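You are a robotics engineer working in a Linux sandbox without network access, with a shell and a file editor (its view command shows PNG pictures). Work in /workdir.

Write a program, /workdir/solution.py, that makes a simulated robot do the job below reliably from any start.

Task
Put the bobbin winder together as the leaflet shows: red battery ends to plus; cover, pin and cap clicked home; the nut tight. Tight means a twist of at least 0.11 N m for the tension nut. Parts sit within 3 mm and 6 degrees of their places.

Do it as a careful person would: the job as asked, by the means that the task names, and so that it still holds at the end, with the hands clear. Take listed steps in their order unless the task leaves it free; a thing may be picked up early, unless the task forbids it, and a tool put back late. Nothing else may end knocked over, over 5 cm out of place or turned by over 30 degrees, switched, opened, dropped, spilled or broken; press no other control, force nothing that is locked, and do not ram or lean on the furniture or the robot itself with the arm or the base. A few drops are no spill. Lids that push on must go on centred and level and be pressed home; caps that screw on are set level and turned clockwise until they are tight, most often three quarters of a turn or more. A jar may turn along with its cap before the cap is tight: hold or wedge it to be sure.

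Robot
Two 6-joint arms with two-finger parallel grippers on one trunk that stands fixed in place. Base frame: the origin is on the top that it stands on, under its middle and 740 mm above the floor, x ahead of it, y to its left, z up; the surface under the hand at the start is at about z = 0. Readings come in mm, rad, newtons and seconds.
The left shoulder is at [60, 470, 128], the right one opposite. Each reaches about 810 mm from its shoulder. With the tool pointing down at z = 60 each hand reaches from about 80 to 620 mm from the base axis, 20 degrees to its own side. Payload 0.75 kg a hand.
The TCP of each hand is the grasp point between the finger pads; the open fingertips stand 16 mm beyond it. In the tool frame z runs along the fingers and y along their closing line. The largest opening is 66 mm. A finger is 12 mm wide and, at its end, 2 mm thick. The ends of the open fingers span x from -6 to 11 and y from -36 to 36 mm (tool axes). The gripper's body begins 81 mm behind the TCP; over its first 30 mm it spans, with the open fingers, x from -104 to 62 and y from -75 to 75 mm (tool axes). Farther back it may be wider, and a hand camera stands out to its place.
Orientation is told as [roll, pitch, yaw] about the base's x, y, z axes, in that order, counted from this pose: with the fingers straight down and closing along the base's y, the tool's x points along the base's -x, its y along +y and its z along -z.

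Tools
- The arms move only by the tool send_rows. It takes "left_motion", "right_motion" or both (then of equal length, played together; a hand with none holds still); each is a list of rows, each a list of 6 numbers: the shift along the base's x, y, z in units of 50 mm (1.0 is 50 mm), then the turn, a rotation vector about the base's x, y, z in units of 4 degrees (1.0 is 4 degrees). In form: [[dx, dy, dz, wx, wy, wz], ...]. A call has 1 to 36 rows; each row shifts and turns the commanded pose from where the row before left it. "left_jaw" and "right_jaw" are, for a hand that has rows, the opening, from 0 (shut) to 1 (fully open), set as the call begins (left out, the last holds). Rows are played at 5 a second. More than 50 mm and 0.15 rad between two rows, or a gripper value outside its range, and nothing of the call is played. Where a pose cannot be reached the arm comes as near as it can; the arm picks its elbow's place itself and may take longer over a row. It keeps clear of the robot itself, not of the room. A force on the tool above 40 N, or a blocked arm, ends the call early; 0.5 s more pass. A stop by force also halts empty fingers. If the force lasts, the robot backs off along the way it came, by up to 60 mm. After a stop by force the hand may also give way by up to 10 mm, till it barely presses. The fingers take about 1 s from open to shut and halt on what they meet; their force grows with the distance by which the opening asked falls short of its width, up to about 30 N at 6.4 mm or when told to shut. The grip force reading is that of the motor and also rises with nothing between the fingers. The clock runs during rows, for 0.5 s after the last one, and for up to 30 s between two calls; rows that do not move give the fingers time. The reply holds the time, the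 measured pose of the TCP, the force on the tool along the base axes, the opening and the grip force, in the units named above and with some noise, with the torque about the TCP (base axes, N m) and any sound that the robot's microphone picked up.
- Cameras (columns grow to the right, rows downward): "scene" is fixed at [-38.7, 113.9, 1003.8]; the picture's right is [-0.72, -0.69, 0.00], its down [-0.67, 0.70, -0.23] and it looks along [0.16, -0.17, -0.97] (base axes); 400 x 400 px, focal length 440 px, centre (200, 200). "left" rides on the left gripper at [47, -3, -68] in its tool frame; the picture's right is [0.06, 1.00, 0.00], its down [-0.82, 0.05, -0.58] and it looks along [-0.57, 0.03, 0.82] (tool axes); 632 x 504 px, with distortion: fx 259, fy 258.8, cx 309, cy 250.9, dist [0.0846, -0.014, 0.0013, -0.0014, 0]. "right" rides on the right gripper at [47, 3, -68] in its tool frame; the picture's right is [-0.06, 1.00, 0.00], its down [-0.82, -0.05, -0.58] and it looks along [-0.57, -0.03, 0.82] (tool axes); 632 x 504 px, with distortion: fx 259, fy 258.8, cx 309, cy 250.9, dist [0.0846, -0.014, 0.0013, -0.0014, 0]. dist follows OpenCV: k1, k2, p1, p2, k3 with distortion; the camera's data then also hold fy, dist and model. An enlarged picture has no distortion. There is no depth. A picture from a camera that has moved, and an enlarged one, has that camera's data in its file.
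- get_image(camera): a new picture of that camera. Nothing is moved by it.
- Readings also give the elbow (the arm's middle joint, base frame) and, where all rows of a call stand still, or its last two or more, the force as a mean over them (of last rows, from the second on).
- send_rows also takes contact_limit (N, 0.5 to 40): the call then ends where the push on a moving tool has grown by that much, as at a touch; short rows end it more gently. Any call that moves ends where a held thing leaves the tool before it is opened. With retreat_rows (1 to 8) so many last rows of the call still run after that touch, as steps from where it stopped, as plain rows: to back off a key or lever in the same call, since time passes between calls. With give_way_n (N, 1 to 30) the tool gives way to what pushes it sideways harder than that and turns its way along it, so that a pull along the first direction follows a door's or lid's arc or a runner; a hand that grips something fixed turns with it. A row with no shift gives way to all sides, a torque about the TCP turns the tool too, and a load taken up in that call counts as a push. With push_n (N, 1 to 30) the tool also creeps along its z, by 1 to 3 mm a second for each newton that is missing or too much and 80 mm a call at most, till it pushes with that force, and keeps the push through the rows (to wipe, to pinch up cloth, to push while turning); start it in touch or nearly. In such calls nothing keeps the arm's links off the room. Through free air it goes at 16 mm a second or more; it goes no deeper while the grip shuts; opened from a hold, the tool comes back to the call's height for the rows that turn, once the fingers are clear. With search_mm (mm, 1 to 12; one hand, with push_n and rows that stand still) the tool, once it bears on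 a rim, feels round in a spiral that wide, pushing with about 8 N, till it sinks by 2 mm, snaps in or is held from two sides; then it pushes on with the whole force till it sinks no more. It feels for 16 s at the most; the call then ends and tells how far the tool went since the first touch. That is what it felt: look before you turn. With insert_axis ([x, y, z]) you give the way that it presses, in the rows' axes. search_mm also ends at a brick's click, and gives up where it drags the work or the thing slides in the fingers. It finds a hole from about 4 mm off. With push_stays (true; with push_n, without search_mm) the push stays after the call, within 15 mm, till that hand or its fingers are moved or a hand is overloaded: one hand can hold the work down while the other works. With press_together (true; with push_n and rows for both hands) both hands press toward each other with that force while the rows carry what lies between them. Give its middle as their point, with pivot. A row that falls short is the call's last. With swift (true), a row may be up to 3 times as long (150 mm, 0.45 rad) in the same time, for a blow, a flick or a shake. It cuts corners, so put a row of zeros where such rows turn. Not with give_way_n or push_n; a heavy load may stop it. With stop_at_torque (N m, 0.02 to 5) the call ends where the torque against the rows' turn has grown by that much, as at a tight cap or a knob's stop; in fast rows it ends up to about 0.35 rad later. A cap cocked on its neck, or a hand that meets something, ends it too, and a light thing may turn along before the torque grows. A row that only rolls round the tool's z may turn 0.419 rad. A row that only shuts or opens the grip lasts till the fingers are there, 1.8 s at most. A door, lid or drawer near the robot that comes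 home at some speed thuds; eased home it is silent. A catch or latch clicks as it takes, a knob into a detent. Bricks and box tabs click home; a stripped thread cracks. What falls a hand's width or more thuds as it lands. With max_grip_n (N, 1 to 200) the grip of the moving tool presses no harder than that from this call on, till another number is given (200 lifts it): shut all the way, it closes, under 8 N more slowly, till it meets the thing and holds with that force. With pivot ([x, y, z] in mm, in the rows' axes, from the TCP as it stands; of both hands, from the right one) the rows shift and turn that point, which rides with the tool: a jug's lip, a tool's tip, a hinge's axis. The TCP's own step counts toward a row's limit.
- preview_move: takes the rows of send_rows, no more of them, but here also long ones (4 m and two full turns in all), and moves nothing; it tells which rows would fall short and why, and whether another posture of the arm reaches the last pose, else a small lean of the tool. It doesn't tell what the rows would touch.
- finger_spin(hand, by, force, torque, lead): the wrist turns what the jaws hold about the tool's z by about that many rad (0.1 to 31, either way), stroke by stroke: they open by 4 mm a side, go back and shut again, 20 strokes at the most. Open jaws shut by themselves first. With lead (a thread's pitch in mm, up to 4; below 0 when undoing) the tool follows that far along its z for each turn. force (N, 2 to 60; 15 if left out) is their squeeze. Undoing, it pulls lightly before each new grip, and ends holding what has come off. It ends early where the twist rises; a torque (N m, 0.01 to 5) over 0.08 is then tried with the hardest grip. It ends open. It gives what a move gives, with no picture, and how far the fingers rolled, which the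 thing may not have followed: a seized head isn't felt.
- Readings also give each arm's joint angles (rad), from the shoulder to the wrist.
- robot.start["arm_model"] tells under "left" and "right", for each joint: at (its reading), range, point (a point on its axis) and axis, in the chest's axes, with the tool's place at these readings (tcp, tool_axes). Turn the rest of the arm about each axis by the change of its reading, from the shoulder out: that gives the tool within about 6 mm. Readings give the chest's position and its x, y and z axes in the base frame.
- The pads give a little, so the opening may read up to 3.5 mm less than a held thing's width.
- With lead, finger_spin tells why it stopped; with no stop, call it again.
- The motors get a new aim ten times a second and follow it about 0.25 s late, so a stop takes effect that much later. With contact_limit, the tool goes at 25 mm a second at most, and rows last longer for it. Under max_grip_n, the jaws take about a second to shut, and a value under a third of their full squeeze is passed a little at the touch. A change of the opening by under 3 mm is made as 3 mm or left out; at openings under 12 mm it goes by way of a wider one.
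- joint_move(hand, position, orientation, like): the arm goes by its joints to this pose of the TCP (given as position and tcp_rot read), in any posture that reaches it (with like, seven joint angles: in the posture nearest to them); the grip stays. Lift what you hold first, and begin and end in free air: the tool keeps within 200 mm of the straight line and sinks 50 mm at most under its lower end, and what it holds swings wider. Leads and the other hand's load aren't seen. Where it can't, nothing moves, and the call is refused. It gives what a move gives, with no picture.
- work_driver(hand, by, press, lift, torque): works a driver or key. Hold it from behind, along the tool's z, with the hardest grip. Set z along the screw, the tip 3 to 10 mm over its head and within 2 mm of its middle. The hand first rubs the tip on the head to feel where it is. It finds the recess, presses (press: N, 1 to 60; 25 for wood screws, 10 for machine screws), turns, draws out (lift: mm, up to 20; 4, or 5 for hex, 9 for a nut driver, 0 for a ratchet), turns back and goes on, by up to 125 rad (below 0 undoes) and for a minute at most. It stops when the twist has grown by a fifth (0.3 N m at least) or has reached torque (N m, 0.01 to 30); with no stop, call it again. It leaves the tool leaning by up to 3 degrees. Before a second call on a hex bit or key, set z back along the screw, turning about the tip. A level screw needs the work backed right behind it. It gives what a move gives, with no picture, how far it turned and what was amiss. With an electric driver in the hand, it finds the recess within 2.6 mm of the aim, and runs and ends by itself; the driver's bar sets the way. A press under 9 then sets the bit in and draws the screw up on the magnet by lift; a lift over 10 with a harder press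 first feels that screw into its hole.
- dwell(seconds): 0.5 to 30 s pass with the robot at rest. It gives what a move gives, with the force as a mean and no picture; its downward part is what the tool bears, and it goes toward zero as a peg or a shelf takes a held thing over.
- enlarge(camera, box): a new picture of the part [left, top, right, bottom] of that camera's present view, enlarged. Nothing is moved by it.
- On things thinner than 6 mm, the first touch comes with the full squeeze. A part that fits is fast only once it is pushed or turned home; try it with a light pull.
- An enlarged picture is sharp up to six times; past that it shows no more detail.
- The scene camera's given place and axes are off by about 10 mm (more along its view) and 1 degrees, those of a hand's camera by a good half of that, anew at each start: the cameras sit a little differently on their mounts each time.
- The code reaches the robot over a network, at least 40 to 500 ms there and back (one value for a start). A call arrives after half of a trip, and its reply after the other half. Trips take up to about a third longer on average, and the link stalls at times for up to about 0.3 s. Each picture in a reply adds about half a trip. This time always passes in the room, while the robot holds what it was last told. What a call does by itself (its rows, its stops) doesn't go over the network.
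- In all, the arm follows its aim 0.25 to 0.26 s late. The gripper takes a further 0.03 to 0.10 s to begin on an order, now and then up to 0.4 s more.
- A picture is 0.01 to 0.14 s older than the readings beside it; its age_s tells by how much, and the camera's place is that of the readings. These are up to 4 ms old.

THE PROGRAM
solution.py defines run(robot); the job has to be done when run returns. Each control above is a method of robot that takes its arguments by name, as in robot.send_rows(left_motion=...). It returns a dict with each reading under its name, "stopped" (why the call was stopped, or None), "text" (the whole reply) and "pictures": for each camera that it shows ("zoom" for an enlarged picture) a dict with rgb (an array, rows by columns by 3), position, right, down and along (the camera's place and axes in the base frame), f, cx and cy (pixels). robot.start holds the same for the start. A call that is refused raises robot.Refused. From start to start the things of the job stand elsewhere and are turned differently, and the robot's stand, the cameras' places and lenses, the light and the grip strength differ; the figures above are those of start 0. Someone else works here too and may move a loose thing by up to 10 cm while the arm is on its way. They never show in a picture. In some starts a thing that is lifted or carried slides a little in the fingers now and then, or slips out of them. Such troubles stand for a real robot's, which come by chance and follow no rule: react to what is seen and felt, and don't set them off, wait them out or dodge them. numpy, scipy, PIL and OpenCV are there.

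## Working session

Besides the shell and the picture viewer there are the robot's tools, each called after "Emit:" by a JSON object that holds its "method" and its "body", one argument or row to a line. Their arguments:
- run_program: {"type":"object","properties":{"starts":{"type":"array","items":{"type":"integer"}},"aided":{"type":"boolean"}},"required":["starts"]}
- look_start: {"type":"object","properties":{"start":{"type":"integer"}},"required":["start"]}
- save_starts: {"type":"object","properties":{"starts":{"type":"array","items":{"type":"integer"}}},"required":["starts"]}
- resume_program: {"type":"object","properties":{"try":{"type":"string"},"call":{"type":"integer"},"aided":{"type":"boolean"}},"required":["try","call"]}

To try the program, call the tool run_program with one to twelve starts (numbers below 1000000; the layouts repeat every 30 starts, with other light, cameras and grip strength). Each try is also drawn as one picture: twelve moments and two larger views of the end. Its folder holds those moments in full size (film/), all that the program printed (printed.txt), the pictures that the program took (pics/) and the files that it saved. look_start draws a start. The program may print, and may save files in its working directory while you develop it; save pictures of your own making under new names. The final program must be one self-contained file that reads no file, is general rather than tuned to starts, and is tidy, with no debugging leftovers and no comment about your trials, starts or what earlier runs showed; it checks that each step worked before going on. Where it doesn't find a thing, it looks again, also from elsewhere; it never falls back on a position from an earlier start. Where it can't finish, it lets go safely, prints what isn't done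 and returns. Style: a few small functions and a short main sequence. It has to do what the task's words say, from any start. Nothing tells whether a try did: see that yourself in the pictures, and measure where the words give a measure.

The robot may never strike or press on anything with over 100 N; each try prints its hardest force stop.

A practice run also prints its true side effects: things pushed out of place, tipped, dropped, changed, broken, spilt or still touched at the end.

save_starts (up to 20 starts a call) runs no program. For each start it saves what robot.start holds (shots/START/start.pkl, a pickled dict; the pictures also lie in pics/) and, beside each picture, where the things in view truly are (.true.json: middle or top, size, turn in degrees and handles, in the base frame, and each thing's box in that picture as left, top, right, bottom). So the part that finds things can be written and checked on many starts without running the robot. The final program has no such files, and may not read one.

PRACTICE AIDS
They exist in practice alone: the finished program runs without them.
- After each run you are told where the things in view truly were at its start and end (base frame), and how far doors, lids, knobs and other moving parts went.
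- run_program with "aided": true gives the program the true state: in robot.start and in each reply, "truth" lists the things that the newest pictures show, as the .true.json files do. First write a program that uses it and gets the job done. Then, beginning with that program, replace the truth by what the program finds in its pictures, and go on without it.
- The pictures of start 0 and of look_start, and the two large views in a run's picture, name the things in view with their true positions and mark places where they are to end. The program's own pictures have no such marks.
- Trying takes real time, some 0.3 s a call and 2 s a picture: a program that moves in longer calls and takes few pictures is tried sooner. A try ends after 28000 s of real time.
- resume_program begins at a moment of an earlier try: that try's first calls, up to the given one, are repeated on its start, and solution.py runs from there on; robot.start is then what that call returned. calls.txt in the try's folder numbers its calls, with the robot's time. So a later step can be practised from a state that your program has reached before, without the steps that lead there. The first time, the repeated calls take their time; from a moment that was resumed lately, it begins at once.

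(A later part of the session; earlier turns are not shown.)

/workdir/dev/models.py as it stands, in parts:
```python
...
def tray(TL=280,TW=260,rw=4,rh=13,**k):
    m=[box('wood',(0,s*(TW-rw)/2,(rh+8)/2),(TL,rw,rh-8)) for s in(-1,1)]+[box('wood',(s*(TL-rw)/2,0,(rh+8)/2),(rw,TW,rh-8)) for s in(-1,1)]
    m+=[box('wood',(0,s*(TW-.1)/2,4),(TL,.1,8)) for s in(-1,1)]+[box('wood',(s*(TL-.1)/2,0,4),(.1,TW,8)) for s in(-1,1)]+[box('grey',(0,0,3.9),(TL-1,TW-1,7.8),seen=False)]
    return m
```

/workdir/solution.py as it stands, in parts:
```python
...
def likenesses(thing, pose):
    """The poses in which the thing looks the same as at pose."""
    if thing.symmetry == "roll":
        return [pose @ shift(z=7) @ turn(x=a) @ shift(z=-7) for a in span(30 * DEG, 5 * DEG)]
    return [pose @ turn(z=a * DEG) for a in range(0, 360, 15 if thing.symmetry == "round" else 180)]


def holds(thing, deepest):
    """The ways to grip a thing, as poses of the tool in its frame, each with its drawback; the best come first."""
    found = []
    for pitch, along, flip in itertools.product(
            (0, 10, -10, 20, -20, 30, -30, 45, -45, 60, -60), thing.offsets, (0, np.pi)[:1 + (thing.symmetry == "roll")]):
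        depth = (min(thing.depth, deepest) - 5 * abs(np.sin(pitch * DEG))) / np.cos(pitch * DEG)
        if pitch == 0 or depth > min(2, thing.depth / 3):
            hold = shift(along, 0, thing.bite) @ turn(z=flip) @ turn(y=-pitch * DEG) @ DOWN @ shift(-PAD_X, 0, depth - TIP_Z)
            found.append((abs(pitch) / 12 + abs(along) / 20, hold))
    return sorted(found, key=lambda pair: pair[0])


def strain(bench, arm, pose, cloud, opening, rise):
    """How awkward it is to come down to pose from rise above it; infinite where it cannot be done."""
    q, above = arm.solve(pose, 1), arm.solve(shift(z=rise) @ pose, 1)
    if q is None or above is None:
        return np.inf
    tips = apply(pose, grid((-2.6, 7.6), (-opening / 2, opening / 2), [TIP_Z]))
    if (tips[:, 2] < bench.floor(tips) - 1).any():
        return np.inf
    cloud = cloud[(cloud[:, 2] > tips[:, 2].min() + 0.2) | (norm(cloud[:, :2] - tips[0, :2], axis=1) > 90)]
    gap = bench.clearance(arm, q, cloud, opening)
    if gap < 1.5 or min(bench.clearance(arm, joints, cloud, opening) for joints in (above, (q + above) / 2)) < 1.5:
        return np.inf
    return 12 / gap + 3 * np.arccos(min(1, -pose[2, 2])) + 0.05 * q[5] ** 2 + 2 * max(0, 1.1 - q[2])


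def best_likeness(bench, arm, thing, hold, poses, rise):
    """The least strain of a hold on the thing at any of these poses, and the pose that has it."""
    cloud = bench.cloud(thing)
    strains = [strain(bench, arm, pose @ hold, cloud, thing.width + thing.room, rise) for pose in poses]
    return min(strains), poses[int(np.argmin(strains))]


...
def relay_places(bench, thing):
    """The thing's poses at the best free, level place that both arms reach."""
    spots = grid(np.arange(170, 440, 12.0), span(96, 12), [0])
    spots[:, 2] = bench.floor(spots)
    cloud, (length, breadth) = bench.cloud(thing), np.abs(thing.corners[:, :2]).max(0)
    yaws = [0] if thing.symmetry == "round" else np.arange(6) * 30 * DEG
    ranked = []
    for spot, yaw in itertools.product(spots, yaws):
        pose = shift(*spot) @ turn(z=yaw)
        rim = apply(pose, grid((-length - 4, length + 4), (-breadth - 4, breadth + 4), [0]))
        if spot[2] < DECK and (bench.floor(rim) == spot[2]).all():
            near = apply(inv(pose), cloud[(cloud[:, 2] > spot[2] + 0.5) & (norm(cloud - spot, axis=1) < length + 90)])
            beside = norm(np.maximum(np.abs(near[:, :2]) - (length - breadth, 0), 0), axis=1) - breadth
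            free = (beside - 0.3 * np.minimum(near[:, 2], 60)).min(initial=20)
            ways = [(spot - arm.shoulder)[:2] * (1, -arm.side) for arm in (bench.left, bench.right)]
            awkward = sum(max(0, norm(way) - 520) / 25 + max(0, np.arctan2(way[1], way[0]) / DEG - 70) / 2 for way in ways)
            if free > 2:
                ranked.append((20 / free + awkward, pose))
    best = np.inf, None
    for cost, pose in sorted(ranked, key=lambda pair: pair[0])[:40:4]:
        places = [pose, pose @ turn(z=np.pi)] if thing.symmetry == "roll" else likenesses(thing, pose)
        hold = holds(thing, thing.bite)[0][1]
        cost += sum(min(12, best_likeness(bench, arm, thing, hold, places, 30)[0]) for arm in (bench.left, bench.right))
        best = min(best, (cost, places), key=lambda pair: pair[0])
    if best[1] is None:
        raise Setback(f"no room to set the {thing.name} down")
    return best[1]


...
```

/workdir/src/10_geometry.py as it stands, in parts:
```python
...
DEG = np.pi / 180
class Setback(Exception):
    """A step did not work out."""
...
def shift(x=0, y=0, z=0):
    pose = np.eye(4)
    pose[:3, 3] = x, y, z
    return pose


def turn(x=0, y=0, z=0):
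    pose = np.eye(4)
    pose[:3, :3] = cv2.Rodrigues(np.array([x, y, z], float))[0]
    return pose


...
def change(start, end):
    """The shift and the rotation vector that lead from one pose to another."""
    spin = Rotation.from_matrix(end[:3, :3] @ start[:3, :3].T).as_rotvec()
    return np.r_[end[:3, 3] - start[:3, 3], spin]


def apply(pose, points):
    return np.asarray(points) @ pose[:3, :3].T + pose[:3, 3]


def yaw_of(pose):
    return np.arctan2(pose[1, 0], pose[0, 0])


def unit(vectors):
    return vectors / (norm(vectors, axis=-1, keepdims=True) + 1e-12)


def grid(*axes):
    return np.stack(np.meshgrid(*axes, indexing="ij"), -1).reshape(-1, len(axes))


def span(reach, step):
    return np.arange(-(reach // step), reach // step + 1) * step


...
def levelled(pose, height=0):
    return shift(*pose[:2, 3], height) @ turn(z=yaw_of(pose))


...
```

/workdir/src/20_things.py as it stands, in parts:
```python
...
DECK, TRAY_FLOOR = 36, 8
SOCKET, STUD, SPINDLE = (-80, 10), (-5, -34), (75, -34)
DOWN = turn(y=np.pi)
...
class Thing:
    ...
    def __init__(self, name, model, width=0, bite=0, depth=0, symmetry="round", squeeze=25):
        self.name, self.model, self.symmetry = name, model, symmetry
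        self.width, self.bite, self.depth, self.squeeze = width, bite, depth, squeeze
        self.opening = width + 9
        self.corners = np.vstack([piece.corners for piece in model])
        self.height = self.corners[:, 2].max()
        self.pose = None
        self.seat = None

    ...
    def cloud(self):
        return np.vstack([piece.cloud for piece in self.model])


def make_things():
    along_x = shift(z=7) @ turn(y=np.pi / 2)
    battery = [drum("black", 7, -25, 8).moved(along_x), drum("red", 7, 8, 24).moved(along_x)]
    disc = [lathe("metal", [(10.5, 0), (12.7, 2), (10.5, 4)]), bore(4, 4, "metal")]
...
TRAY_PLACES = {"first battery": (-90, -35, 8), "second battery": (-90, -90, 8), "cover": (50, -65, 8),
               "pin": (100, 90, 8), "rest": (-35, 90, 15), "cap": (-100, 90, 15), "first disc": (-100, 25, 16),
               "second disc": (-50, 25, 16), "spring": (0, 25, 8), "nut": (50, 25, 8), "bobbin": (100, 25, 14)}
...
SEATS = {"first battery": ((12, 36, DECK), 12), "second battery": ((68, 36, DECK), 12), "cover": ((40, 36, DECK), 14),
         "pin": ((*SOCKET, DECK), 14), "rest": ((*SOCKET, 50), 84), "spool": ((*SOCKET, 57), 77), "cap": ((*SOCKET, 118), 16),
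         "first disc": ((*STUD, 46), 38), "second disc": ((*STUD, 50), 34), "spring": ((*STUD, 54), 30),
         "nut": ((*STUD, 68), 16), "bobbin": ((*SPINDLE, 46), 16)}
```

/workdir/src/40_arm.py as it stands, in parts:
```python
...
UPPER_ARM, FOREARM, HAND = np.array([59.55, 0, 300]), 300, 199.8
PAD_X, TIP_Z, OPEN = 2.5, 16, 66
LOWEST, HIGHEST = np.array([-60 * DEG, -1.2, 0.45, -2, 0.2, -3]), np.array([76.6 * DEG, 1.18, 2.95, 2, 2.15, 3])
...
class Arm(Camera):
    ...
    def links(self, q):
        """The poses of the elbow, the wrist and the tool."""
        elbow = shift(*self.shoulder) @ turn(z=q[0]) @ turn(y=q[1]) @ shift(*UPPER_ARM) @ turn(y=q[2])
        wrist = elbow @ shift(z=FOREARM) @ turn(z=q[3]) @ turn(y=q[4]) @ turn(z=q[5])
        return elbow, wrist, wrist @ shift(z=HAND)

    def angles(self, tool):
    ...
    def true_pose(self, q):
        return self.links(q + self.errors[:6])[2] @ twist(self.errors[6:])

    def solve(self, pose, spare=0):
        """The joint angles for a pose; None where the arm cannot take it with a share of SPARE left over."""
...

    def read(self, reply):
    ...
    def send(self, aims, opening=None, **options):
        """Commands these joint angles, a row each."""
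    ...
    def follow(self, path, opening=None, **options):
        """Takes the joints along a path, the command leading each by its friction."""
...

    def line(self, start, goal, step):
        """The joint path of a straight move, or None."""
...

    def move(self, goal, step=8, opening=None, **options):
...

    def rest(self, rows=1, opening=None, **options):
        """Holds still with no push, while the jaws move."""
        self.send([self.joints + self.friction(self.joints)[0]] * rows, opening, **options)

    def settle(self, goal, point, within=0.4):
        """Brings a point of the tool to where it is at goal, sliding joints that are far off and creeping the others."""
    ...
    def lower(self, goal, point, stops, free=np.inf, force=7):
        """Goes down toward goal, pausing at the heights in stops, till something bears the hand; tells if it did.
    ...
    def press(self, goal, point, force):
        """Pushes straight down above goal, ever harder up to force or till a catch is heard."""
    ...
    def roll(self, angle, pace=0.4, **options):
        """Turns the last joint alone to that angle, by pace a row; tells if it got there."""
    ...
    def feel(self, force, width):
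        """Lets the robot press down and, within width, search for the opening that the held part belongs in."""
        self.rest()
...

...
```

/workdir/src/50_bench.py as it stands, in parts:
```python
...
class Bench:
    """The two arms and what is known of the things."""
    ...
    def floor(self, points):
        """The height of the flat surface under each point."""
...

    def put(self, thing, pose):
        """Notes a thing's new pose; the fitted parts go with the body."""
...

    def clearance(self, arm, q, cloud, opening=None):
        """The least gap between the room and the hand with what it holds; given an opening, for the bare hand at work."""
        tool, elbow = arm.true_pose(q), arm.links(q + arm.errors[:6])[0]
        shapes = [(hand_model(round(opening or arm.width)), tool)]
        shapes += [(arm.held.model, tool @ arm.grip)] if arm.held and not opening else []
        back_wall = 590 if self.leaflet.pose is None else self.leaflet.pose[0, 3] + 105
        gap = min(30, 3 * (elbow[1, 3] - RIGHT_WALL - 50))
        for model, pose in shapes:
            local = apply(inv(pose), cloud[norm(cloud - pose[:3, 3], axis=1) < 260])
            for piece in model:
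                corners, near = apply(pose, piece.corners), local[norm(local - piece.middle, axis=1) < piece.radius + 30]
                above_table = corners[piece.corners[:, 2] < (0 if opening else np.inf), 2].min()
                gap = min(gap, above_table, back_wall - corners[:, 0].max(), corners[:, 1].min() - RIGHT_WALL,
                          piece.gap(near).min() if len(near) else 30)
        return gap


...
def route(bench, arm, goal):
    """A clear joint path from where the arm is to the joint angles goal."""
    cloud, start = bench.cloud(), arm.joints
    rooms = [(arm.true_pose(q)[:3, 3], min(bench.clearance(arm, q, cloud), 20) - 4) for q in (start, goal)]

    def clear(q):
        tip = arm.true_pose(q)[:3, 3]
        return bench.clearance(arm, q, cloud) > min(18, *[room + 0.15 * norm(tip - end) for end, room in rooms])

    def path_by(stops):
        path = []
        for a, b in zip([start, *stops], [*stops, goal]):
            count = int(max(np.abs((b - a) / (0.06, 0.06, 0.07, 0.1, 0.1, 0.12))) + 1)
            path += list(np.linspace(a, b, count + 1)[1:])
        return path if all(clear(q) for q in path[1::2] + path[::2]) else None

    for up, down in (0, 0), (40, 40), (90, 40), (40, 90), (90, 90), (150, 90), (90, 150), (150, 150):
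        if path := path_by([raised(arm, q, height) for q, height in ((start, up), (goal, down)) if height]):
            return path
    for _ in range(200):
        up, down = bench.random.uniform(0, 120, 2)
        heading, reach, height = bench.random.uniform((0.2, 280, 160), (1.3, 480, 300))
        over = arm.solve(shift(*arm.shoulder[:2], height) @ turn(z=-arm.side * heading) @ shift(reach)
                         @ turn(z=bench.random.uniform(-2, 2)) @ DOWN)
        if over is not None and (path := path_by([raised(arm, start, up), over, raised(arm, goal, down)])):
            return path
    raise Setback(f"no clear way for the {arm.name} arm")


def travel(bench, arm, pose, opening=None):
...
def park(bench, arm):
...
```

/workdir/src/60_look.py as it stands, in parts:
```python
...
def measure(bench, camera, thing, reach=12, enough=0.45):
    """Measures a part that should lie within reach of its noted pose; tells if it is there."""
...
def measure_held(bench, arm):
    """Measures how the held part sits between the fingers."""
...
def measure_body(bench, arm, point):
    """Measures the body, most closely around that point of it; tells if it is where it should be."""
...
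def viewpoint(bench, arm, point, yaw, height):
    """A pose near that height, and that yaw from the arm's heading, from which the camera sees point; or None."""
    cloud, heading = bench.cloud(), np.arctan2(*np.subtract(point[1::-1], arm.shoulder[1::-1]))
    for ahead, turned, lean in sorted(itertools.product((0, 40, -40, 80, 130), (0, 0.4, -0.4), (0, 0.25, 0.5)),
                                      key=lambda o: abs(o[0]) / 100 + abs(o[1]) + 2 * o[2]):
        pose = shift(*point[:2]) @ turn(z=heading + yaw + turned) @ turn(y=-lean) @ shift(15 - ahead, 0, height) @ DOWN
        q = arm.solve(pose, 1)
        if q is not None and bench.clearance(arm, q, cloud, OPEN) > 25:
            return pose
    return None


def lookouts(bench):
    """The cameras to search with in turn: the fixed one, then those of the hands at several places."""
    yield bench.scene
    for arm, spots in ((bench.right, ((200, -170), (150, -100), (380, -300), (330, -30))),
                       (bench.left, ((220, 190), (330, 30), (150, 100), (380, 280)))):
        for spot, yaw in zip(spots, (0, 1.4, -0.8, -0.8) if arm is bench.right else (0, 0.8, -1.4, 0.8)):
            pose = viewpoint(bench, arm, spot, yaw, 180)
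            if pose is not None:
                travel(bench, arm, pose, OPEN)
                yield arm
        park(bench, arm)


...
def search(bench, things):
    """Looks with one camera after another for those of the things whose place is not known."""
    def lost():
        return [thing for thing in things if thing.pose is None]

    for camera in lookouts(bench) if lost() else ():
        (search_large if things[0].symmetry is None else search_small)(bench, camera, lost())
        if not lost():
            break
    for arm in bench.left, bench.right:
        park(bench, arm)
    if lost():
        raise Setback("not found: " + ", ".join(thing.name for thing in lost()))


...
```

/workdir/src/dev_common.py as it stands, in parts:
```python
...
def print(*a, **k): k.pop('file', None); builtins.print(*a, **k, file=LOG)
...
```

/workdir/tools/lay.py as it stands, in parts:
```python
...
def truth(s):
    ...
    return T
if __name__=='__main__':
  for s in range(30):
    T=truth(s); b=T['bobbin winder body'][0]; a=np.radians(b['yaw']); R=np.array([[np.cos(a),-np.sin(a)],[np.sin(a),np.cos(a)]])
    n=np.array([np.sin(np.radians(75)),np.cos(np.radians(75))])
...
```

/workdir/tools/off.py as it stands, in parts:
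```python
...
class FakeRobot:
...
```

```bash
cd /workdir; python - <<'E'
def sub(f,a,b,n=1):
    s=open(f).read(); assert a in s,(f,a); open(f,'w').write(s.replace(a,b,n))
f='src/60_look.py'
sub(f,'''    yield bench.scene
''','''    park_both(bench)
    yield bench.scene
''')
sub(f,'''    for arm in bench.left, bench.right:
        park(bench, arm)
    if lost():''','''    park_both(bench)
    if lost():''')
s=open('src/50_bench.py').read()
s+='''

def park_both(bench):
    for arm in bench.left, bench.right:
        park(bench, arm)
'''
open('src/50_bench.py','w').write(s)
sub('src/20_things.py','''        self.opening = width + 9
''','')
sub('src/20_things.py','''        return np.vstack([piece.cloud for piece in self.model])
''','''        return np.vstack([piece.cloud for piece in self.model])

    def width_in(self, hold):
        """The width between the fingers; a battery may also be held by its ends."""
        return np.ptp(self.corners[:, 0]) + 1 if self.symmetry == "roll" and abs(hold[0, 1]) > 0.7 else self.width
''')
sub('src/40_arm.py','PAD_X, TIP_Z, OPEN = 2.5, 16, 66','PAD_X, TIP_Z, OPEN, ROOM = 2.5, 16, 66, 9')
E
cat > src/70_plan.py <<'E'


# ---------------------------------------------------------------- choosing grips

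def likenesses(thing, pose):
    """The poses in which the thing looks the same as at pose."""
    if thing.symmetry == "roll":
        return [pose @ shift(z=7) @ turn(x=a) @ shift(z=-7) for a in span(41 * DEG, 5 * DEG)]
    return [pose @ turn(z=a * DEG) for a in range(0, 360, 15 if thing.symmetry == "round" else 180)]


def holds(thing, deepest, fitting):
    """The ways to grip a thing, as poses of the tool in its frame, each with its drawback; the best come first."""
    screwed = fitting and thing.name == "nut"
    pitches = (0,) if screwed else (0, 10, -10, 20, -20, 30, -30, 45, -45, 60, -60)
    offsets = (0, 25, -25, 50, -50) if thing.symmetry == "half" else (0,)
    yaws = (0,) if thing.symmetry != "roll" else (0, 180) if fitting else (0, 180, 90, 270)
    found = []
    for pitch, along, yaw in itertools.product(np.radians(pitches), offsets, np.radians(yaws)):
        depth = (min(thing.depth, deepest) - 5 * abs(np.sin(pitch))) / np.cos(pitch)
        if pitch == 0 or depth > min(2, thing.depth / 3):
            hold = shift(along, 0, thing.bite) @ turn(z=yaw) @ turn(y=-pitch) @ DOWN
            found.append((5 * abs(pitch) + abs(along) / 20, hold @ shift(0 if screwed else -PAD_X, 0, depth - TIP_Z)))
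    return sorted(found, key=lambda pair: pair[0])


def strain(bench, arm, pose, cloud, opening, rise):
    """How awkward it is to come down to pose from rise above it; infinite where it cannot be done."""
    q, above = arm.solve(pose, 1), arm.solve(shift(z=rise) @ pose, 1)
    if q is None or above is None:
        return np.inf
    tips = apply(pose, grid((-2.6, 7.6), (-opening / 2, opening / 2), [TIP_Z]))
    if (tips[:, 2] < bench.floor(tips) - (4 if arm.held else 1.1)).any():
        return np.inf
    cloud = cloud[(cloud[:, 2] > max(tips[:, 2].min(), bench.floor(tips).min()) + 0.2) | (norm(cloud[:, :2] - tips[0, :2], axis=1) > 90)]
    gap, least = bench.clearance(arm, q, cloud, opening), 0.3 if arm.held else 1.5
    if gap < least or min(bench.clearance(arm, joints, cloud, opening) for joints in (above, (q + above) / 2)) < least:
        return np.inf
    return 12 / gap + 3 * np.arccos(min(1, -pose[2, 2])) + 0.05 * q[5] ** 2 + 2 * max(0, 1.1 - q[2])


def best_likeness(bench, arm, thing, hold, poses, rise):
    """The least strain of a hold on the thing at any of these poses, and the pose that has it."""
    cloud = bench.cloud(thing)
    strains = [strain(bench, arm, pose @ hold, cloud, thing.width_in(hold) + ROOM, rise) for pose in poses]
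    return min(strains), poses[int(np.argmin(strains))]


def plan_grip(bench, arm, thing, places, rise, fitting=False):
    """The best way to take the thing and bring it to one of places: its cost, the thing's likeness and the hold."""
    best = np.inf, None, None
    bite = apply(thing.pose, [(0, 0, thing.bite)])
    for drawback, hold in holds(thing, min(bite[0, 2] - bench.floor(bite)[0], np.inf if fitting else thing.bite + 1), fitting):
        if drawback < best[0] - 1:
            taking, pose = best_likeness(bench, arm, thing, hold, likenesses(thing, thing.pose), thing.height + 15)
            if drawback + taking < best[0]:
                cost = drawback + taking + best_likeness(bench, arm, thing, hold, places, rise)[0]
                best = min(best, (cost, pose, hold), key=lambda plan: plan[0])
    return best


def free_spots(bench, thing):
    """Level places with room for the thing in the strip between the arms, each with its drawback; the best come first."""
    spots = grid(np.arange(170, 440, 12.0), span(108, 12), [0])
    spots[:, 2] = bench.floor(spots)
    cloud, (length, breadth) = bench.cloud(thing), np.abs(thing.corners[:, :2]).max(0)
    ranked = []
    for spot, yaw in itertools.product(spots, [0] if thing.symmetry == "round" else np.arange(6) * 30 * DEG):
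        pose = shift(*spot) @ turn(z=yaw)
        rim = apply(pose, grid((-length - 4, length + 4), (-breadth - 4, breadth + 4), [0]))
        if spot[2] < DECK and (bench.floor(rim) == spot[2]).all():
            near = apply(inv(pose), cloud[(cloud[:, 2] > spot[2] + 0.5) & (norm(cloud - spot, axis=1) < length + 90)])
            beside = norm(np.maximum(np.abs(near[:, :2]) - (length - breadth, 0), 0), axis=1) - breadth
            free = (beside - 0.3 * np.minimum(near[:, 2], 60)).min(initial=20)
            ways = [(spot - arm.shoulder)[:2] * (1, -arm.side) for arm in (bench.left, bench.right)]
            awkward = sum(max(0, norm(way) - 520) / 25 + max(0, np.arctan2(way[1], way[0]) / DEG - 70) / 2 for way in ways)
            if free > 2:
                ranked.append((20 / free + awkward, pose))
    return sorted(ranked, key=lambda pair: pair[0])


def relay_places(bench, thing):
    """The thing's poses at the best free place that both arms reach."""
    best, hold = (np.inf, None), holds(thing, thing.bite, False)[0][1]
    for cost, pose in free_spots(bench, thing)[:60:4]:
        places = likenesses(thing, pose) + (likenesses(thing, pose @ turn(z=np.pi)) if thing.symmetry == "roll" else [])
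        if cost < best[0]:
            cost += sum(min(12, best_likeness(bench, arm, thing, hold, places, 30)[0]) for arm in (bench.left, bench.right))
            best = min(best, (cost, places), key=lambda pair: pair[0])
    if best[1] is None:
        raise Setback(f"no room to set the {thing.name} down")
    return best[1]


def seats(bench, part):
    return likenesses(part, bench.body.pose @ shift(*SEATS[part.name][0]))


def plan_fit(bench, part):
    return plan_grip(bench, bench.left, part, seats(bench, part), SEATS[part.name][1] + 15, True)
E
cat > src/80_handle.py <<'E'


# ---------------------------------------------------------------- taking and setting down

def check_grip(arm):
    thing = arm.held
    if not -4.5 < arm.width - thing.width_in(inv(arm.grip)) < 2.5:
        arm.held = thing.pose = None
        raise Setback(f"the {thing.name} is not in the hand")


def take(bench, arm, thing, plan):
    """Picks the thing up as planned."""
    cost, likeness, hold = plan
    if cost == np.inf:
        raise Setback(f"no grip on the {thing.name}")
    hold_on_thing, opening = inv(thing.pose) @ likeness @ hold, thing.width_in(hold) + ROOM
    clear = thing.height - thing.bite + thing.depth + 3
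    travel(bench, arm, shift(z=clear + 14) @ thing.pose @ hold_on_thing, min(OPEN, opening + 16))
    if not measure(bench, arm, thing):
        thing.pose = None
        raise Setback(f"the {thing.name} is not where it was")
    goal = thing.pose @ hold_on_thing
    arm.move(shift(z=clear + 9) @ goal, opening=opening)
    arm.settle(shift(z=clear + 9) @ goal, (0, 0, TIP_Z), 1.2)
    on_floor = apply(goal, [(0, 0, TIP_Z)])[0, 2] < bench.floor(goal[None, :3, 3])[0] + 1.5
    arm.lower(goal, (0, 0, TIP_Z), (clear + 1, 2, 0, -1.5, -3, -4.5)[:6 if on_floor else 3], clear, 3.5)
    arm.rest(6, 0, max_grip_n=thing.squeeze)
    miss = change(arm.pose, goal)[:3] @ arm.pose[:3, :3]
    arm.held, arm.grip = thing, shift(miss[0], 0, miss[2]) @ inv(hold)
    check_grip(arm)
    arm.rise(70 if thing.name == "pin" else 30)
    check_grip(arm)


def carry(bench, arm, places, rise):
    """Brings the held part to rise above the best of places and measures it in the hand; returns that place."""
    cost, place = best_likeness(bench, arm, arm.held, inv(arm.grip), places, rise)
    if cost == np.inf:
        raise Setback(f"the {arm.held.name} cannot be brought there as it is held")
    hovers = [shift(z=rise + extra) @ place @ inv(arm.grip) for extra in (25, 12, 0)]
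    travel(bench, arm, next(pose for pose in hovers if arm.solve(pose, 0.5) is not None))
    check_grip(arm)
    measure_held(bench, arm)
    return place


def let_go(arm, rise):
    thing = arm.held
    thing.pose = arm.pose @ arm.grip
    arm.rest(5, thing.width_in(inv(arm.grip)) + ROOM)
    arm.held = None
    arm.rise(rise)


def set_down(bench, arm, places):
    thing = arm.held
    place = carry(bench, arm, places, 15)
    arm.move(shift(z=20) @ place @ inv(arm.grip))
    arm.lower(place @ inv(arm.grip), arm.grip[:3, 3], (12, 4, *np.arange(1, -8, -1.5)), 3, 4)
    let_go(arm, thing.height + 20)
    thing.pose = levelled(thing.pose, place[2, 3])


def insert(arm, place, lead):
    """Lowers the held part into place from above the rim, lead higher; returns how far above place it stops."""
    goal, tip = place @ inv(arm.grip), arm.grip[:3, 3]
    arm.move(shift(z=lead + 12) @ goal)
    arm.settle(shift(z=lead + 12) @ goal, tip)
    stops = [lead + 4, lead - 1.5, lead - 4, *np.arange(lead - 7, 3, -7), 1, -1.5, -4, -7]
    arm.lower(goal, tip, stops, lead + 3)
    if change(goal, arm.pose)[2] > lead - 3:
        arm.feel(8, 4)
    return change(goal, arm.pose)[2]


def relay(bench, thing):
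    """Moves the thing to where the left arm can take it well."""
    places = relay_places(bench, thing)
    arm, plan = min(((arm, plan_grip(bench, arm, thing, places, 30)) for arm in (bench.left, bench.right)),
                    key=lambda pair: pair[1][0])
    park(bench, bench.left if arm is bench.right else bench.right)
    take(bench, arm, thing, plan)
    set_down(bench, arm, places)


def relay_pin(bench):
    """The pin cannot stand by itself, so the right arm hands it over standing in the spool."""
    pin, spool, arm = bench.things["pin"], bench.things["spool"], bench.right
    if norm(relay_places(bench, spool)[0][:2, 3] - spool.pose[:2, 3]) > 30:
        relay(bench, spool)
    park(bench, bench.left)
    take(bench, arm, pin, plan_grip(bench, arm, pin, likenesses(pin, spool.pose), 72))
    place = inv(spool.pose) @ carry(bench, arm, likenesses(pin, spool.pose), 72)
    arm.move(shift(z=72) @ spool.pose @ place @ inv(arm.grip))
    if not measure(bench, arm, spool) or insert(arm, spool.pose @ place, spool.height) > 20:
        raise Setback("the pin did not go into the spool")
    let_go(arm, 40)
    pin.pose = spool.pose


# ---------------------------------------------------------------- fitting

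def screw(bench, arm, place):
    """Runs the held nut down stroke by stroke and tightens it."""
    nut = arm.held
    tip = arm.grip[:3, 3]
    for stroke in range(12):
        done = not arm.roll(2.9, stop_at_torque=0.08)
        print("   stroke", arm.joints[5], change(place @ shift(*tip) @ inv(shift(*tip)), arm.pose @ arm.grip)[:3], arm.torque, arm.reply["left_force"], arm.width)
        if done:
            break
        arm.send([arm.aim] * 4, nut.width + 7)
        arm.roll(-2.9)
        print("   back", arm.joints[5], change(place, arm.pose @ arm.grip)[:3], arm.torque, arm.reply["left_force"], arm.width)
        arm.send([arm.aim] * 5, 0)
    arm.rest(4, nut.width + 7)
    arm.roll(min(arm.aim[5], 0))
    arm.rest(5, 0, max_grip_n=200)
    for k in range(40):
        arm.roll(arm.aim[5] + 0.04)
        arm.send([arm.aim] * 2)
        print("   tighten", np.array([arm.aim[5], arm.joints[5]]), arm.torque, arm.reply["left_wrist_torque"], arm.width, arm.reply["left_grip_force"])


def fit_part(bench, arm, part):
    """Brings the held part to its seat and lowers it there."""
    point, lead = SEATS[part.name]
    seat = inv(bench.body.pose) @ carry(bench, arm, seats(bench, part), lead + 15)
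    arm.move(shift(z=lead + 16) @ bench.body.pose @ seat @ inv(arm.grip))
    if not measure_body(bench, arm, point):
        bench.put(bench.body, None)
        raise Setback("the body is not where it was")
    place = bench.body.pose @ seat
    print("   height", insert(arm, place, lead))
    if part.name in ("cover", "pin", "cap"):
        arm.rest(5, 0, max_grip_n=200)
        arm.press(place @ inv(arm.grip), arm.grip[:3, 3], 28)
        print("   height after press", change(place, arm.pose @ arm.grip)[:3], arm.reply[arm.name + "_grip_force"])
    if part.name == "nut":
        screw(bench, arm, place)
    let_go(arm, lead + 25)
    part.seat, part.pose = seat, place
    measure(bench, arm, part, 4, 0.2)
    print("   seat off", (inv(place) @ part.pose)[:3, 3])


def drag_body(bench, way):
    """Pulls the body by its stud over the table."""
    arm, body = bench.left, bench.body
    cloud, heading = bench.cloud(body), np.arctan2(way[1], way[0])
    grips = [turn(z=heading) @ turn(y=lean * DEG) @ turn(z=side * np.pi / 2) @ DOWN @ shift(-PAD_X, 0, -TIP_Z)
             for lean in (0, 8, 16, 24) for side in (-1, 1)]
    stud = shift(*apply(body.pose, (*STUD, 50)))
    grip = min(grips, key=lambda grip: strain(bench, arm, stud @ grip, cloud, 30, 60))
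    travel(bench, arm, shift(z=55) @ stud @ grip, 30)
    if not measure_body(bench, arm, (*STUD, DECK)):
        bench.put(body, None)
        raise Setback("the body is not where it was")
    goal = shift(*apply(body.pose, (*STUD, 50))) @ grip
    arm.move(shift(z=45) @ goal)
    arm.lower(goal, (0, 0, TIP_Z), (37, 10, 0), 36)
    arm.rest(5, 0, max_grip_n=200)
    start = arm.pose
    for part in np.arange(10, norm(way) + 30, 10):
        arm.move(shift(*unit(way) * part) @ start, 3)
        print("   drag", change(start, arm.pose), arm.reply["left_force"], arm.width)
        if change(start, arm.pose)[:3] @ unit(way) > norm(way) - 5:
            break
    arm.rest(3)
    bench.put(body, shift(*change(start, arm.pose)[:2]) @ body.pose)
    arm.rest(5, 30)
    arm.rise(55)


def install(bench, part):
    plan = plan_fit(bench, part)
    print(part.name, "direct", plan[0])
    if plan[0] > 8:
        relay_pin(bench) if part.name == "pin" else relay(bench, part)
        plan = plan_fit(bench, part)
        print("   then", plan[0])
    park(bench, bench.right)
    take(bench, bench.left, part, plan)
    fit_part(bench, bench.left, part)
E
python - <<'E'
def sub(f,a,b,n=1):
    s=open(f).read(); assert a in s,(f,a); open(f,'w').write(s.replace(a,b,n))
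sub('/workdir/src/40_arm.py','''    def rest(self''','''    def rise(self, height):
        """Goes straight up by that much, or as far as the arm can."""
        for share in 1, 0.8, 0.6, 0.4, 0.2:
            if path := self.line(self.pose, shift(z=share * height) @ self.pose, 5):
                return self.follow(path)

    def rest(self''')
E
cat > /tmp/p1.py <<'E'
import sys,time; sys.path.insert(0,'/workdir/tools')
from off import *
from lay import truth
def setup(s):
    b=Bench(FakeRobot(s)); T=truth(s)
    if s<10:
        for k,v in truth(s+30).items(): T.setdefault(k,v)
    P=lambda n: shift(*T[n][0]['centre'][:2])@turn(z=T[n][0]['yaw']*DEG)
    b.body.pose,b.tray.pose,b.leaflet.pose=P('bobbin winder body'),P('grey parts tray'),P('bobbin winder leaflet')
    for n,at in TRAY_PLACES.items(): b.things[n].pose=b.tray.pose@shift(*at)
    for n,tn in ('cover','battery cover'),('spool','piecing thread spool'),('cap','spool cap'),('spring','tension spring'),('nut','tension nut'):
        if tn in T: b.things[n].pose=shift(z=T[tn][0]['centre'][2]-b.things[n].height/2)@P(tn)
    return b
def pitch(p): return '' if p[1] is None else '/%d'%round(np.degrees(np.arccos(min(1,-(p[1]@p[2])[2,2]))))
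if __name__=='__main__':
  for s in map(int,sys.argv[1:]):
    b=setup(s); o=f'{s}:'; t0=time.time()
    for part in b.parts:
        p=plan_fit(b,part); o+=f" {part.name.replace('first ','1').replace('second ','2')[:4]} "
        if p[0]>8:
            if p[0]<np.inf: o+=f'({p[0]:.0f})'
            th=b.things['spool'] if part.name=='pin' else part
            pl=relay_places(b,th); r=[plan_grip(b,a,th,pl,30) for a in (b.left,b.right)]; k=int(r[1][0]<r[0][0])
            o+=f"{'LR'[k]}{r[k][0]:.0f}{pitch(r[k])}>"; th.pose=pl[len(pl)//4 if th.symmetry=='roll' else 0]
            if part.name=='pin':
                r=plan_grip(b,b.right,part,likenesses(part,th.pose),72); o+=f"{r[0]:.0f}{pitch(r)}>"; part.pose=th.pose
            p=plan_fit(b,part)
        o+=f"{p[0]:.0f}{pitch(p)}"
        part.seat=shift(*SEATS[part.name][0]); b.put(b.body,b.body.pose)
    print(o.replace('/0',''),f'[{time.time()-t0:.0f}s]',flush=True)
E
(python /tmp/p1.py $(seq 0 14) > /tmp/a.txt 2>&1 & python /tmp/p1.py $(seq 15 29) > /tmp/b.txt 2>&1; wait); cat /tmp/a.txt /tmp/b.txt
```

```text
Still running in the background as job /tmp/bash_jobs.1000/ee22a8de7e79 (pid 4016).
```

```bash
cat /tmp/a.txt /tmp/b.txt
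```

```text
0: 1bat R3/10>2 2bat L8/25>2 cove R5/10>4 pin R2>1>1 rest 5/20 spoo 1 cap R4/10>2 1dis 3 2dis 4 spri (9)R2>2 nut R2>1 bobb (13)R2>1 [63s]
1: 1bat 7/20 2bat R1>2 cove (14)R1>2 pin R10/45>1>1 rest (11)R1>2 spoo 1 cap 6/20 1dis 7/20 2dis R1>1 spri R2>2 nut R1>1 bobb R2>1 [53s]
2: 1bat 2 2bat L3/5>3/5 cove (12)R8/20>3 pin R3/10>3/10>1 rest 6/20 spoo 1 cap (10)R4/10>2 1dis 3 2dis 6/10 spri (15)R3>2 nut R1>2 bobb (17)R3>2 [48s]
3: 1bat R3/5>3/10 2bat R4/20>3/10 cove R4>2 pin R2>1>1 rest 6/20 spoo 1 cap 2 1dis 5/10 2dis 5/10 spri 8/20 nut R1>inf bobb (13)R2>1 [56s]
4: 1bat R1>2 2bat R3/15>2 cove R1>2 pin R3/10>1>3/10 rest 8/30 spoo 3/10 cap R1>4/10 1dis 4 2dis 7/20 spri (17)R8>2 nut R1>1 bobb R2>1 [71s]
5: 1bat 2 2bat 2 cove (9)R3>2 pin R1>3/10>1 rest 8/30 spoo 1 cap 4/10 1dis 5/10 2dis 7/20 spri (8)R1>2 nut R2>1 bobb (17)R2>1 [35s]
6: 1bat 5/10 2bat 7/20 cove Linf>2 pin R2>1>3/10 rest (11)R6/20>2 spoo 1 cap R1>2 1dis 7/20 2dis (10)R2>1 spri R2>2 nut R1>1 bobb R2>1 [51s]
7: 1bat R3/5>2 2bat R4/20>2 cove R3>3 pin R2>1>1 rest 5/20 spoo 1 cap 2 1dis 5/10 2dis 5/10 spri (9)R1>4/10 nut R1>inf bobb (13)R2>5/20 [71s]
8: 1bat L3/10>2 2bat L4/25>2 cove R5/10>3 pin R1>1>1 rest 5/20 spoo 1 cap 2 1dis 3 2dis 4 spri 6/20 nut R2>1 bobb (13)R2>1 [63s]
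9: 1bat R3/10>2 2bat R3/20>2 cove R2>2 pin R1>1>1 rest 5/20 spoo 1 cap 2 1dis 3 2dis 4 spri 5/10 nut R2>1 bobb (13)R2>3/10 [65s]
15: 1bat R1>2 2bat R4/15>2 cove R1>2 pin R1>1>1 rest 6/20 spoo 1 cap 2 1dis 5/10 2dis 6/10 spri 8/20 nut R1>inf bobb (19)R2>6/20 [55s]
16: 1bat R2>2 2bat R3/15>2 cove (14)R2>3 pin R1>1>1 rest 5/20 spoo 1 cap R7/30>2 1dis 3 2dis 5/10 spri (14)R3>2 nut R2>1 bobb (19)R2>1 [65s]
17: 1bat 2 2bat 5/10 cove (9)R5>6 pin R4/10>3/10>1 rest 7/20 spoo 1 cap R2>2 1dis 3 2dis 6/10 spri (9)R3>3 nut R2>2 bobb R3>2 [45s]
18: 1bat 7/20 2bat 7/20 cove R6>2 pin R1>1>5/20 rest R1>2 spoo 3/10 cap 6/20 1dis (9)R1>2 2dis R1>2 spri R2>2 nut R1>2 bobb R2>2 [65s]
19: 1bat R4/10>2 2bat L5/30>2 cove R4>3 pin L1>3/10>1 rest 5/20 spoo 1 cap (11)R2>2 1dis 3 2dis 5/10 spri 6/20 nut R2>2 bobb (13)R3>2 [66s]
20: 1bat 5/10 2bat 4/10 cove R2>2 pin R1>1>3/10 rest (11)R3/10>1 spoo 1 cap 7/20 1dis 6/10 2dis (9)R2>1 spri R2>2 nut R1>1 bobb R2>1 [40s]
21: 1bat R1>2 2bat Linf>3 cove Linf>4 pin R1>1>1 rest 6/20 spoo 1 cap 4/10 1dis 3 2dis 5/10 spri (9)R1>2 nut R2>1 bobb (17)R2>1 [66s]
22: 1bat 2 2bat R3/5>2 cove Linf>3 pin R1>3/10>1 rest 6/20 spoo 1 cap 2 1dis 3 2dis 5/10 spri 8/20 nut R1>1 bobb (17)R2>1 [43s]
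23: 1bat 2 2bat 2 cove (9)R1>2 pin L1>1>1 rest 7/30 spoo 1 cap (11)R1>2 1dis 3 2dis 7/20 spri 6/20 nut R1>1 bobb (21)R2>2 [31s]
24: 1bat 2 2bat R3/5>4/10 cove (14)R2>4 pin R5/20>1>1 rest 6/20 spoo 1 cap 5/10 1dis 3 2dis 5/10 spri 7/20 nut R2>1 bobb R2>5/20 [51s]
```

```bash
tail -n 5 /tmp/a.txt /tmp/b.txt; cd /workdir; cat > /tmp/p2.py <<'E'
import sys; sys.path.insert(0,'/tmp')
from p1 import *
import cProfile,pstats
b=setup(21); pr=cProfile.Profile(); pr.enable()
for n in ('second battery','cover','nut'):
    th=b.things[n]; plan_fit(b,th); pl=relay_places(b,th); [plan_grip(b,a,th,pl,30) for a in (b.left,b.right)]
pr.disable(); pstats.Stats(pr).sort_stats('cumtime').print_stats(14)
for s in (6,21,22,26,2,17):
    b=setup(s); c=b.things['cover']; print(s,c.pose[:3,3],round(yaw_of(c.pose)/DEG),(inv(b.tray.pose)@c.pose)[:3,3],round(yaw_of(inv(b.tray.pose)@c.pose)/DEG))
E
python /tmp/p2.py | grep -v '^$' | cut -c1-150
```

```text
==> /tmp/a.txt <==
10: 1bat 2 2bat 2 cove (9)R2>3 pin R1>3/10>1 rest 7/30 spoo 1 cap R2>2 1dis 3 2dis 6/10 spri (9)R3>3 nut R2>1 bobb (20)R3>2 [47s]
11: 1bat 5/10 2bat R1>2 cove R2>2 pin R1>1>3/10 rest 8/30 spoo 1 cap 4/10 1dis 5/10 2dis 8/20 spri R2>2 nut R1>1 bobb R2>2 [42s]
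12: 1bat 2 2bat R3/5>2 cove (14)R2>2 pin R1>1>1 rest 6/20 spoo 1 cap 2 1dis 3 2dis 5/10 spri 5/10 nut R1>1 bobb (17)R2>1 [45s]
13: 1bat 2 2bat R2/5>4/10 cove (12)R1>2 pin R11/45>1>1 rest 6/20 spoo 1 cap 2 1dis 3 2dis 6/10 spri 7/20 nut R1>1 bobb (17)R2>3/10 [48s]
14: 1bat R3/5>3 2bat R3/20>2 cove R1>inf pin R15/60>1>5/20 rest 5/20 spoo 5/20 cap (11)R1>6/20 1dis 3 2dis 4 spri 7/20 nut R1>1 bobb (13)R2>1 [65s]

==> /tmp/b.txt <==
25: 1bat R1>2 2bat R3/15>2 cove R1>2 pin R1>1>1 rest 8/30 spoo 1 cap R1>2 1dis 4 2dis 7/20 spri Linf>2 nut R2>1 bobb R2>3/10 [73s]
26: 1bat 2 2bat 2 cove Linf>7 pin L1>5/20>1 rest 7/30 spoo 1 cap 2 1dis 4 2dis 7/20 spri R3>3 nut R2>2 bobb (21)R3>2 [47s]
27: 1bat R2/5>2 2bat R3/20>2 cove R3>3 pin R1>1>1 rest 5/20 spoo 1 cap 2 1dis 5/10 2dis 5/10 spri 8/20 nut R1>inf bobb (13)R2>3/10 [59s]
28: 1bat 2 2bat 2 cove R2>2 pin R3/10>3/10>1 rest 7/30 spoo 1 cap R1>2 1dis 3 2dis 6/10 spri (9)R3>3 nut R2>1 bobb R2>2 [45s]
29: 1bat R1>2 2bat R4/15>2 cove R1>2 pin L1>1>3/10 rest 8/30 spoo 3/10 cap 4/10 1dis 5/10 2dis 7/20 spri (11)R2>2 nut R1>1 bobb R2>1 [72s]
         3309618 function calls (3298623 primitive calls) in 20.607 seconds
   Ordered by: cumulative time
   List reduced from 177 to 14 due to restriction <14>
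   ncalls  tottime  percall  cumtime  percall filename:lineno(function)
        3    0.001    0.000   16.504    5.501 /tmp/core.py:1070(relay_places)
      290    0.012    0.000   15.913    0.055 /tmp/core.py:1030(best_likeness)
     2796    0.841    0.000   14.226    0.005 /tmp/core.py:1015(strain)
     3345    0.005    0.000   11.910    0.004 {built-in method builtins.sum}
       90    0.000    0.000   11.846    0.132 /tmp/core.py:1076(<genexpr>)
     2568    3.022    0.001   11.825    0.005 /tmp/core.py:680(clearance)
   134751    9.407    0.000    9.407    0.000 {method 'reduce' of 'numpy.ufunc' objects}
20705/9785    0.012    0.000    7.098    0.001 {built-in method builtins.min}
     2340    0.004    0.000    7.091    0.003 /tmp/core.py:1025(<genexpr>)
        3    1.255    0.418    4.639    1.546 /tmp/core.py:1050(free_spots)
        9    0.001    0.000    4.102    0.456 /tmp/core.py:1037(plan_grip)
        3    0.000    0.000    1.734    0.578 /tmp/core.py:1087(plan_fit)
      293    0.004    0.000    1.667    0.006 /tmp/core.py:662(cloud)
6 [ 209.  -271.     8.5] -111 [ 67.3 -78.4   8.5] -23
21 [ 124.  -152.     8.5] 80 [ 10.81 -72.53   8.5 ] 173
22 [  86.  -218.     0.5] 92 [  78.  -158.     0.5] -178
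26 [  30.  -150.     0.5] 94 [  -1.64 -276.11    0.5 ] -178
2 [ 213.  -221.     8.5] 96 [ 73.56 -65.66   8.5 ] -179
17 [ 212.  -194.     8.5] -89 [ 49.88 -64.88   8.5 ] 0
```

```bash
cd /workdir; python - <<'E'
def sub(f,a,b,n=1):
    s=open(f).read(); assert a in s,(f,a); open(f,'w').write(s.replace(a,b,n))
f='src/70_plan.py'
s=open(f).read()
i=s.index('def strain'); j=s.index('def plan_grip')
s=s[:i]+'''def posture_cost(arm, pose, rise):
    """How awkward the arm's posture is at pose; infinite where it cannot come down to it from rise above."""
    q = arm.solve(pose, 1)
    if q is None or arm.solve(shift(z=rise) @ pose, 1) is None:
        return np.inf
    return 3 * np.arccos(min(1, -pose[2, 2])) + 0.05 * q[5] ** 2 + 2 * max(0, 1.1 - q[2])


def crowding_cost(bench, arm, pose, cloud, opening, rise):
    """How tight the room is for the open hand on its way down to pose; infinite where it would touch something."""
    tips = apply(pose, grid((-2.6, 7.6), (-opening / 2, opening / 2), [TIP_Z]))
    floor = bench.floor(tips)
    if (tips[:, 2] < floor - (4 if arm.held else 1.1)).any():
        return np.inf
    cloud = cloud[(cloud[:, 2] > max(tips[:, 2].min(), floor.min()) + 0.2) | (distance(cloud[:, :2], tips[0, :2]) > 90)]
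    gaps = []
    for height in 0, rise / 2, rise:
        gaps.append(bench.clearance(arm, shift(z=height) @ pose, cloud, opening))
        if gaps[-1] < (0.3 if arm.held else 1.5):
            return np.inf
    return 12 / gaps[0]


def best_pose(bench, arm, poses, cloud, opening, rise):
    """The least cost of working at any of these tool poses, and its index."""
    best = np.inf, 0
    for cost, index in sorted((posture_cost(arm, pose, rise), index) for index, pose in enumerate(poses)):
        if cost + 0.6 < best[0]:
            best = min(best, (cost + crowding_cost(bench, arm, poses[index], cloud, opening, rise), index))
    return best


def best_likeness(bench, arm, thing, hold, poses, rise):
    """The least cost of a hold on the thing at any of these poses, and the pose that has it."""
    cloud = bench.cloud(thing)
    cloud = cloud[distance(cloud, poses[0][:3, 3]) < 330]
    cost, index = best_pose(bench, arm, [pose @ hold for pose in poses], cloud, thing.width_in(hold) + ROOM, rise)
    return cost, poses[index]


'''+s[j:]
s=s.replace('''    ranked = []
    for spot, yaw in itertools.product(spots, [0] if thing.symmetry == "round" else np.arange(6) * 30 * DEG):
        pose = shift(*spot) @ turn(z=yaw)
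        rim = apply(pose, grid((-length - 4, length + 4), (-breadth - 4, breadth + 4), [0]))
        if spot[2] < DECK and (bench.floor(rim) == spot[2]).all():
            near = apply(inv(pose), cloud[(cloud[:, 2] > spot[2] + 0.5) & (norm(cloud - spot, axis=1) < length + 90)])
            beside = norm(np.maximum(np.abs(near[:, :2]) - (length - breadth, 0), 0), axis=1) - breadth
            free = (beside - 0.3 * np.minimum(near[:, 2], 60)).min(initial=20)
            ways = [(spot - arm.shoulder)[:2] * (1, -arm.side) for arm in (bench.left, bench.right)]
            awkward = sum(max(0, norm(way) - 520) / 25 + max(0, np.arctan2(way[1], way[0]) / DEG - 70) / 2 for way in ways)
            if free > 2:
                ranked.append((20 / free + awkward, pose))
''','''    rim, ranked = grid((-length - 4, length + 4), (-breadth - 4, breadth + 4), [0]), []
    for spot in spots[spots[:, 2] < DECK]:
        around = cloud[(cloud[:, 2] > spot[2] + 0.5) & (distance(cloud, spot) < length + 90)]
        ways = [(spot - arm.shoulder)[:2] * (1, -arm.side) for arm in (bench.left, bench.right)]
        awkward = sum(max(0, norm(way) - 520) / 25 + max(0, np.arctan2(way[1], way[0]) / DEG - 70) / 2 for way in ways)
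        for yaw in [0] if thing.symmetry == "round" else np.arange(6) * 30 * DEG:
            pose = shift(*spot) @ turn(z=yaw)
            near = apply(inv(pose), around)
            beside = np.hypot(np.maximum(np.abs(near[:, 0]) - length + breadth, 0), near[:, 1]) - breadth
            free = (beside - 0.3 * np.minimum(near[:, 2], 60)).min(initial=20)
            if free > 2 and (bench.floor(apply(pose, rim)) == spot[2]).all():
                ranked.append((20 / free + awkward, pose))
''')
s=s.replace("        if cost < best[0]:\n            cost += sum","        if cost + 2 < best[0]:\n            cost += sum")
open(f,'w').write(s)
sub('src/10_geometry.py','''def grid(''','''def distance(points, point):
    ways = points - point
    return np.sqrt(np.einsum("ij,ij->i", ways, ways))


def grid(''')
f='src/50_bench.py'
sub(f,'''    def clearance(self, arm, q, cloud, opening=None):''','''    def clearance(self, arm, tool, cloud, opening=None):''')
sub(f,'''        tool, elbow = arm.true_pose(q), arm.links(q + arm.errors[:6])[0]
''','''        elbow = arm.links(arm.angles(tool))[0]
''')
sub(f,'cloud[norm(cloud - pose[:3, 3], axis=1) < 260]','cloud[distance(cloud, pose[:3, 3]) < 260]')
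sub(f,'local[norm(local - piece.middle, axis=1) < piece.radius + 30]','local[distance(local, piece.middle) < piece.radius + 30]')
sub(f,'''    rooms = [(arm.true_pose(q)[:3, 3], min(bench.clearance(arm, q, cloud), 20) - 4) for q in (start, goal)]

    def clear(q):
        tip = arm.true_pose(q)[:3, 3]
        return bench.clearance(arm, q, cloud) > min(18, *[room + 0.15 * norm(tip - end) for end, room in rooms])
''','''    rooms = [(tool[:3, 3], min(bench.clearance(arm, tool, cloud), 20) - 4) for tool in map(arm.true_pose, (start, goal))]

    def clear(q):
        tool = arm.true_pose(q)
        return bench.clearance(arm, tool, cloud) > min(18, *[room + 0.15 * norm(tool[:3, 3] - end) for end, room in rooms])
''')
sub('src/60_look.py','''        q = arm.solve(pose, 1)
        if q is not None and bench.clearance(arm, q, cloud, OPEN) > 25:''','''        if arm.solve(pose, 1) is not None and bench.clearance(arm, pose, cloud, OPEN) > 25:''')
sub('src/80_handle.py','''    grip = min(grips, key=lambda grip: strain(bench, arm, stud @ grip, cloud, 30, 60))
''','''    grip = grips[best_pose(bench, arm, [stud @ grip for grip in grips], cloud, 30, 60)[1]]
''')
E
cat > /tmp/p3.py <<'E'
import sys; sys.path.insert(0,'/tmp')
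from p1 import *
for s,n in (6,'cover'),(21,'cover'),(21,'second battery'),(22,'cover'),(25,'spring'):
    b=setup(s); th=b.things[n]; arm=b.right; print(s,n,th.pose[:3,3])
    for p in b.parts[:b.parts.index(th)]: p.pose=None
    t=time.time(); pl=relay_places(b,th); print(' place',pl[0][:3,3],round(yaw_of(pl[0])/DEG),round(time.time()-t,1)); k=0
    for d,h in holds(th,th.bite,False):
        pc=[posture_cost(arm,L@h,th.height+15) for L in likenesses(th,th.pose)]
        if min(pc)<np.inf and k<6:
            k+=1; print('  ',round(d,1),h[:3,3].round(),h[:3,2].round(2),'post',round(min(pc),1),'take',round(best_likeness(b,arm,th,h,likenesses(th,th.pose),th.height+15)[0],1),'put',round(best_likeness(b,arm,th,h,pl,30)[0],1))
E
python /tmp/p3.py
```

```text
6 cover [ 209.  -271.     8.5]
 place [362.  84.   0.] 60 1.9
   0.0 [ 2.  0. 22.] [ 0.  0. -1.] post 0.0 take 0.4 put inf
   0.9 [ 1.  0. 23.] [ 0.17  0.   -0.98] post 0.5 take 0.9 put inf
   0.9 [ 4.  0. 22.] [-0.17  0.   -0.98] post 0.5 take 0.9 put inf
   1.2 [28.  0. 22.] [ 0.  0. -1.] post 0.0 take 0.6 put inf
   1.2 [-22.   0.  22.] [ 0.  0. -1.] post 0.0 take 0.4 put inf
   1.7 [-1.  0. 24.] [ 0.34  0.   -0.94] post 1.1 take inf put 2.2
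21 cover [ 124.  -152.     8.5]
 place [278.  24.   0.] 0 1.4
21 second battery [111.83 -50.41   8.  ]
 place [242.    19.5    1.64] 0 1.3
   0.0 [ 2.  0. 20.] [ 0.  0. -1.] post 1.2 take inf put 1.0
   0.0 [-2.  0. 20.] [-0.  0. -1.] post 0.8 take inf put 1.0
   0.0 [ 0.  2. 20.] [ 0.  0. -1.] post 0.9 take inf put 0.5
   0.0 [-0. -2. 20.] [-0. -0. -1.] post 1.2 take inf put 0.5
   0.9 [ 0.  0. 21.] [ 0.17  0.   -0.98] post 1.6 take inf put 1.7
   0.9 [-0.  0. 21.] [-0.17  0.   -0.98] post 0.9 take inf put 1.7
22 cover [  86.  -218.     0.5]
 place [314.  36.   0.] 0 1.5
25 spring [ 219. -190.    8.]
 place [242. -12.   0.] 0 0.7
   0.0 [ 2.  0. 19.] [ 0.  0. -1.] post 0.0 take inf put 0.7
   0.9 [ 0.  0. 20.] [ 0.17  0.   -0.98] post 0.5 take inf put 1.2
   0.9 [ 5.  0. 19.] [-0.17  0.   -0.98] post 0.5 take inf put 1.2
   1.7 [-2.  0. 21.] [ 0.34  0.   -0.94] post 1.0 take inf put 1.7
   1.7 [ 7.  0. 19.] [-0.34  0.   -0.94] post 1.0 take inf put 1.8
   2.6 [-4.  0. 21.] [ 0.5   0.   -0.87] post 1.7 take inf put 2.3
```

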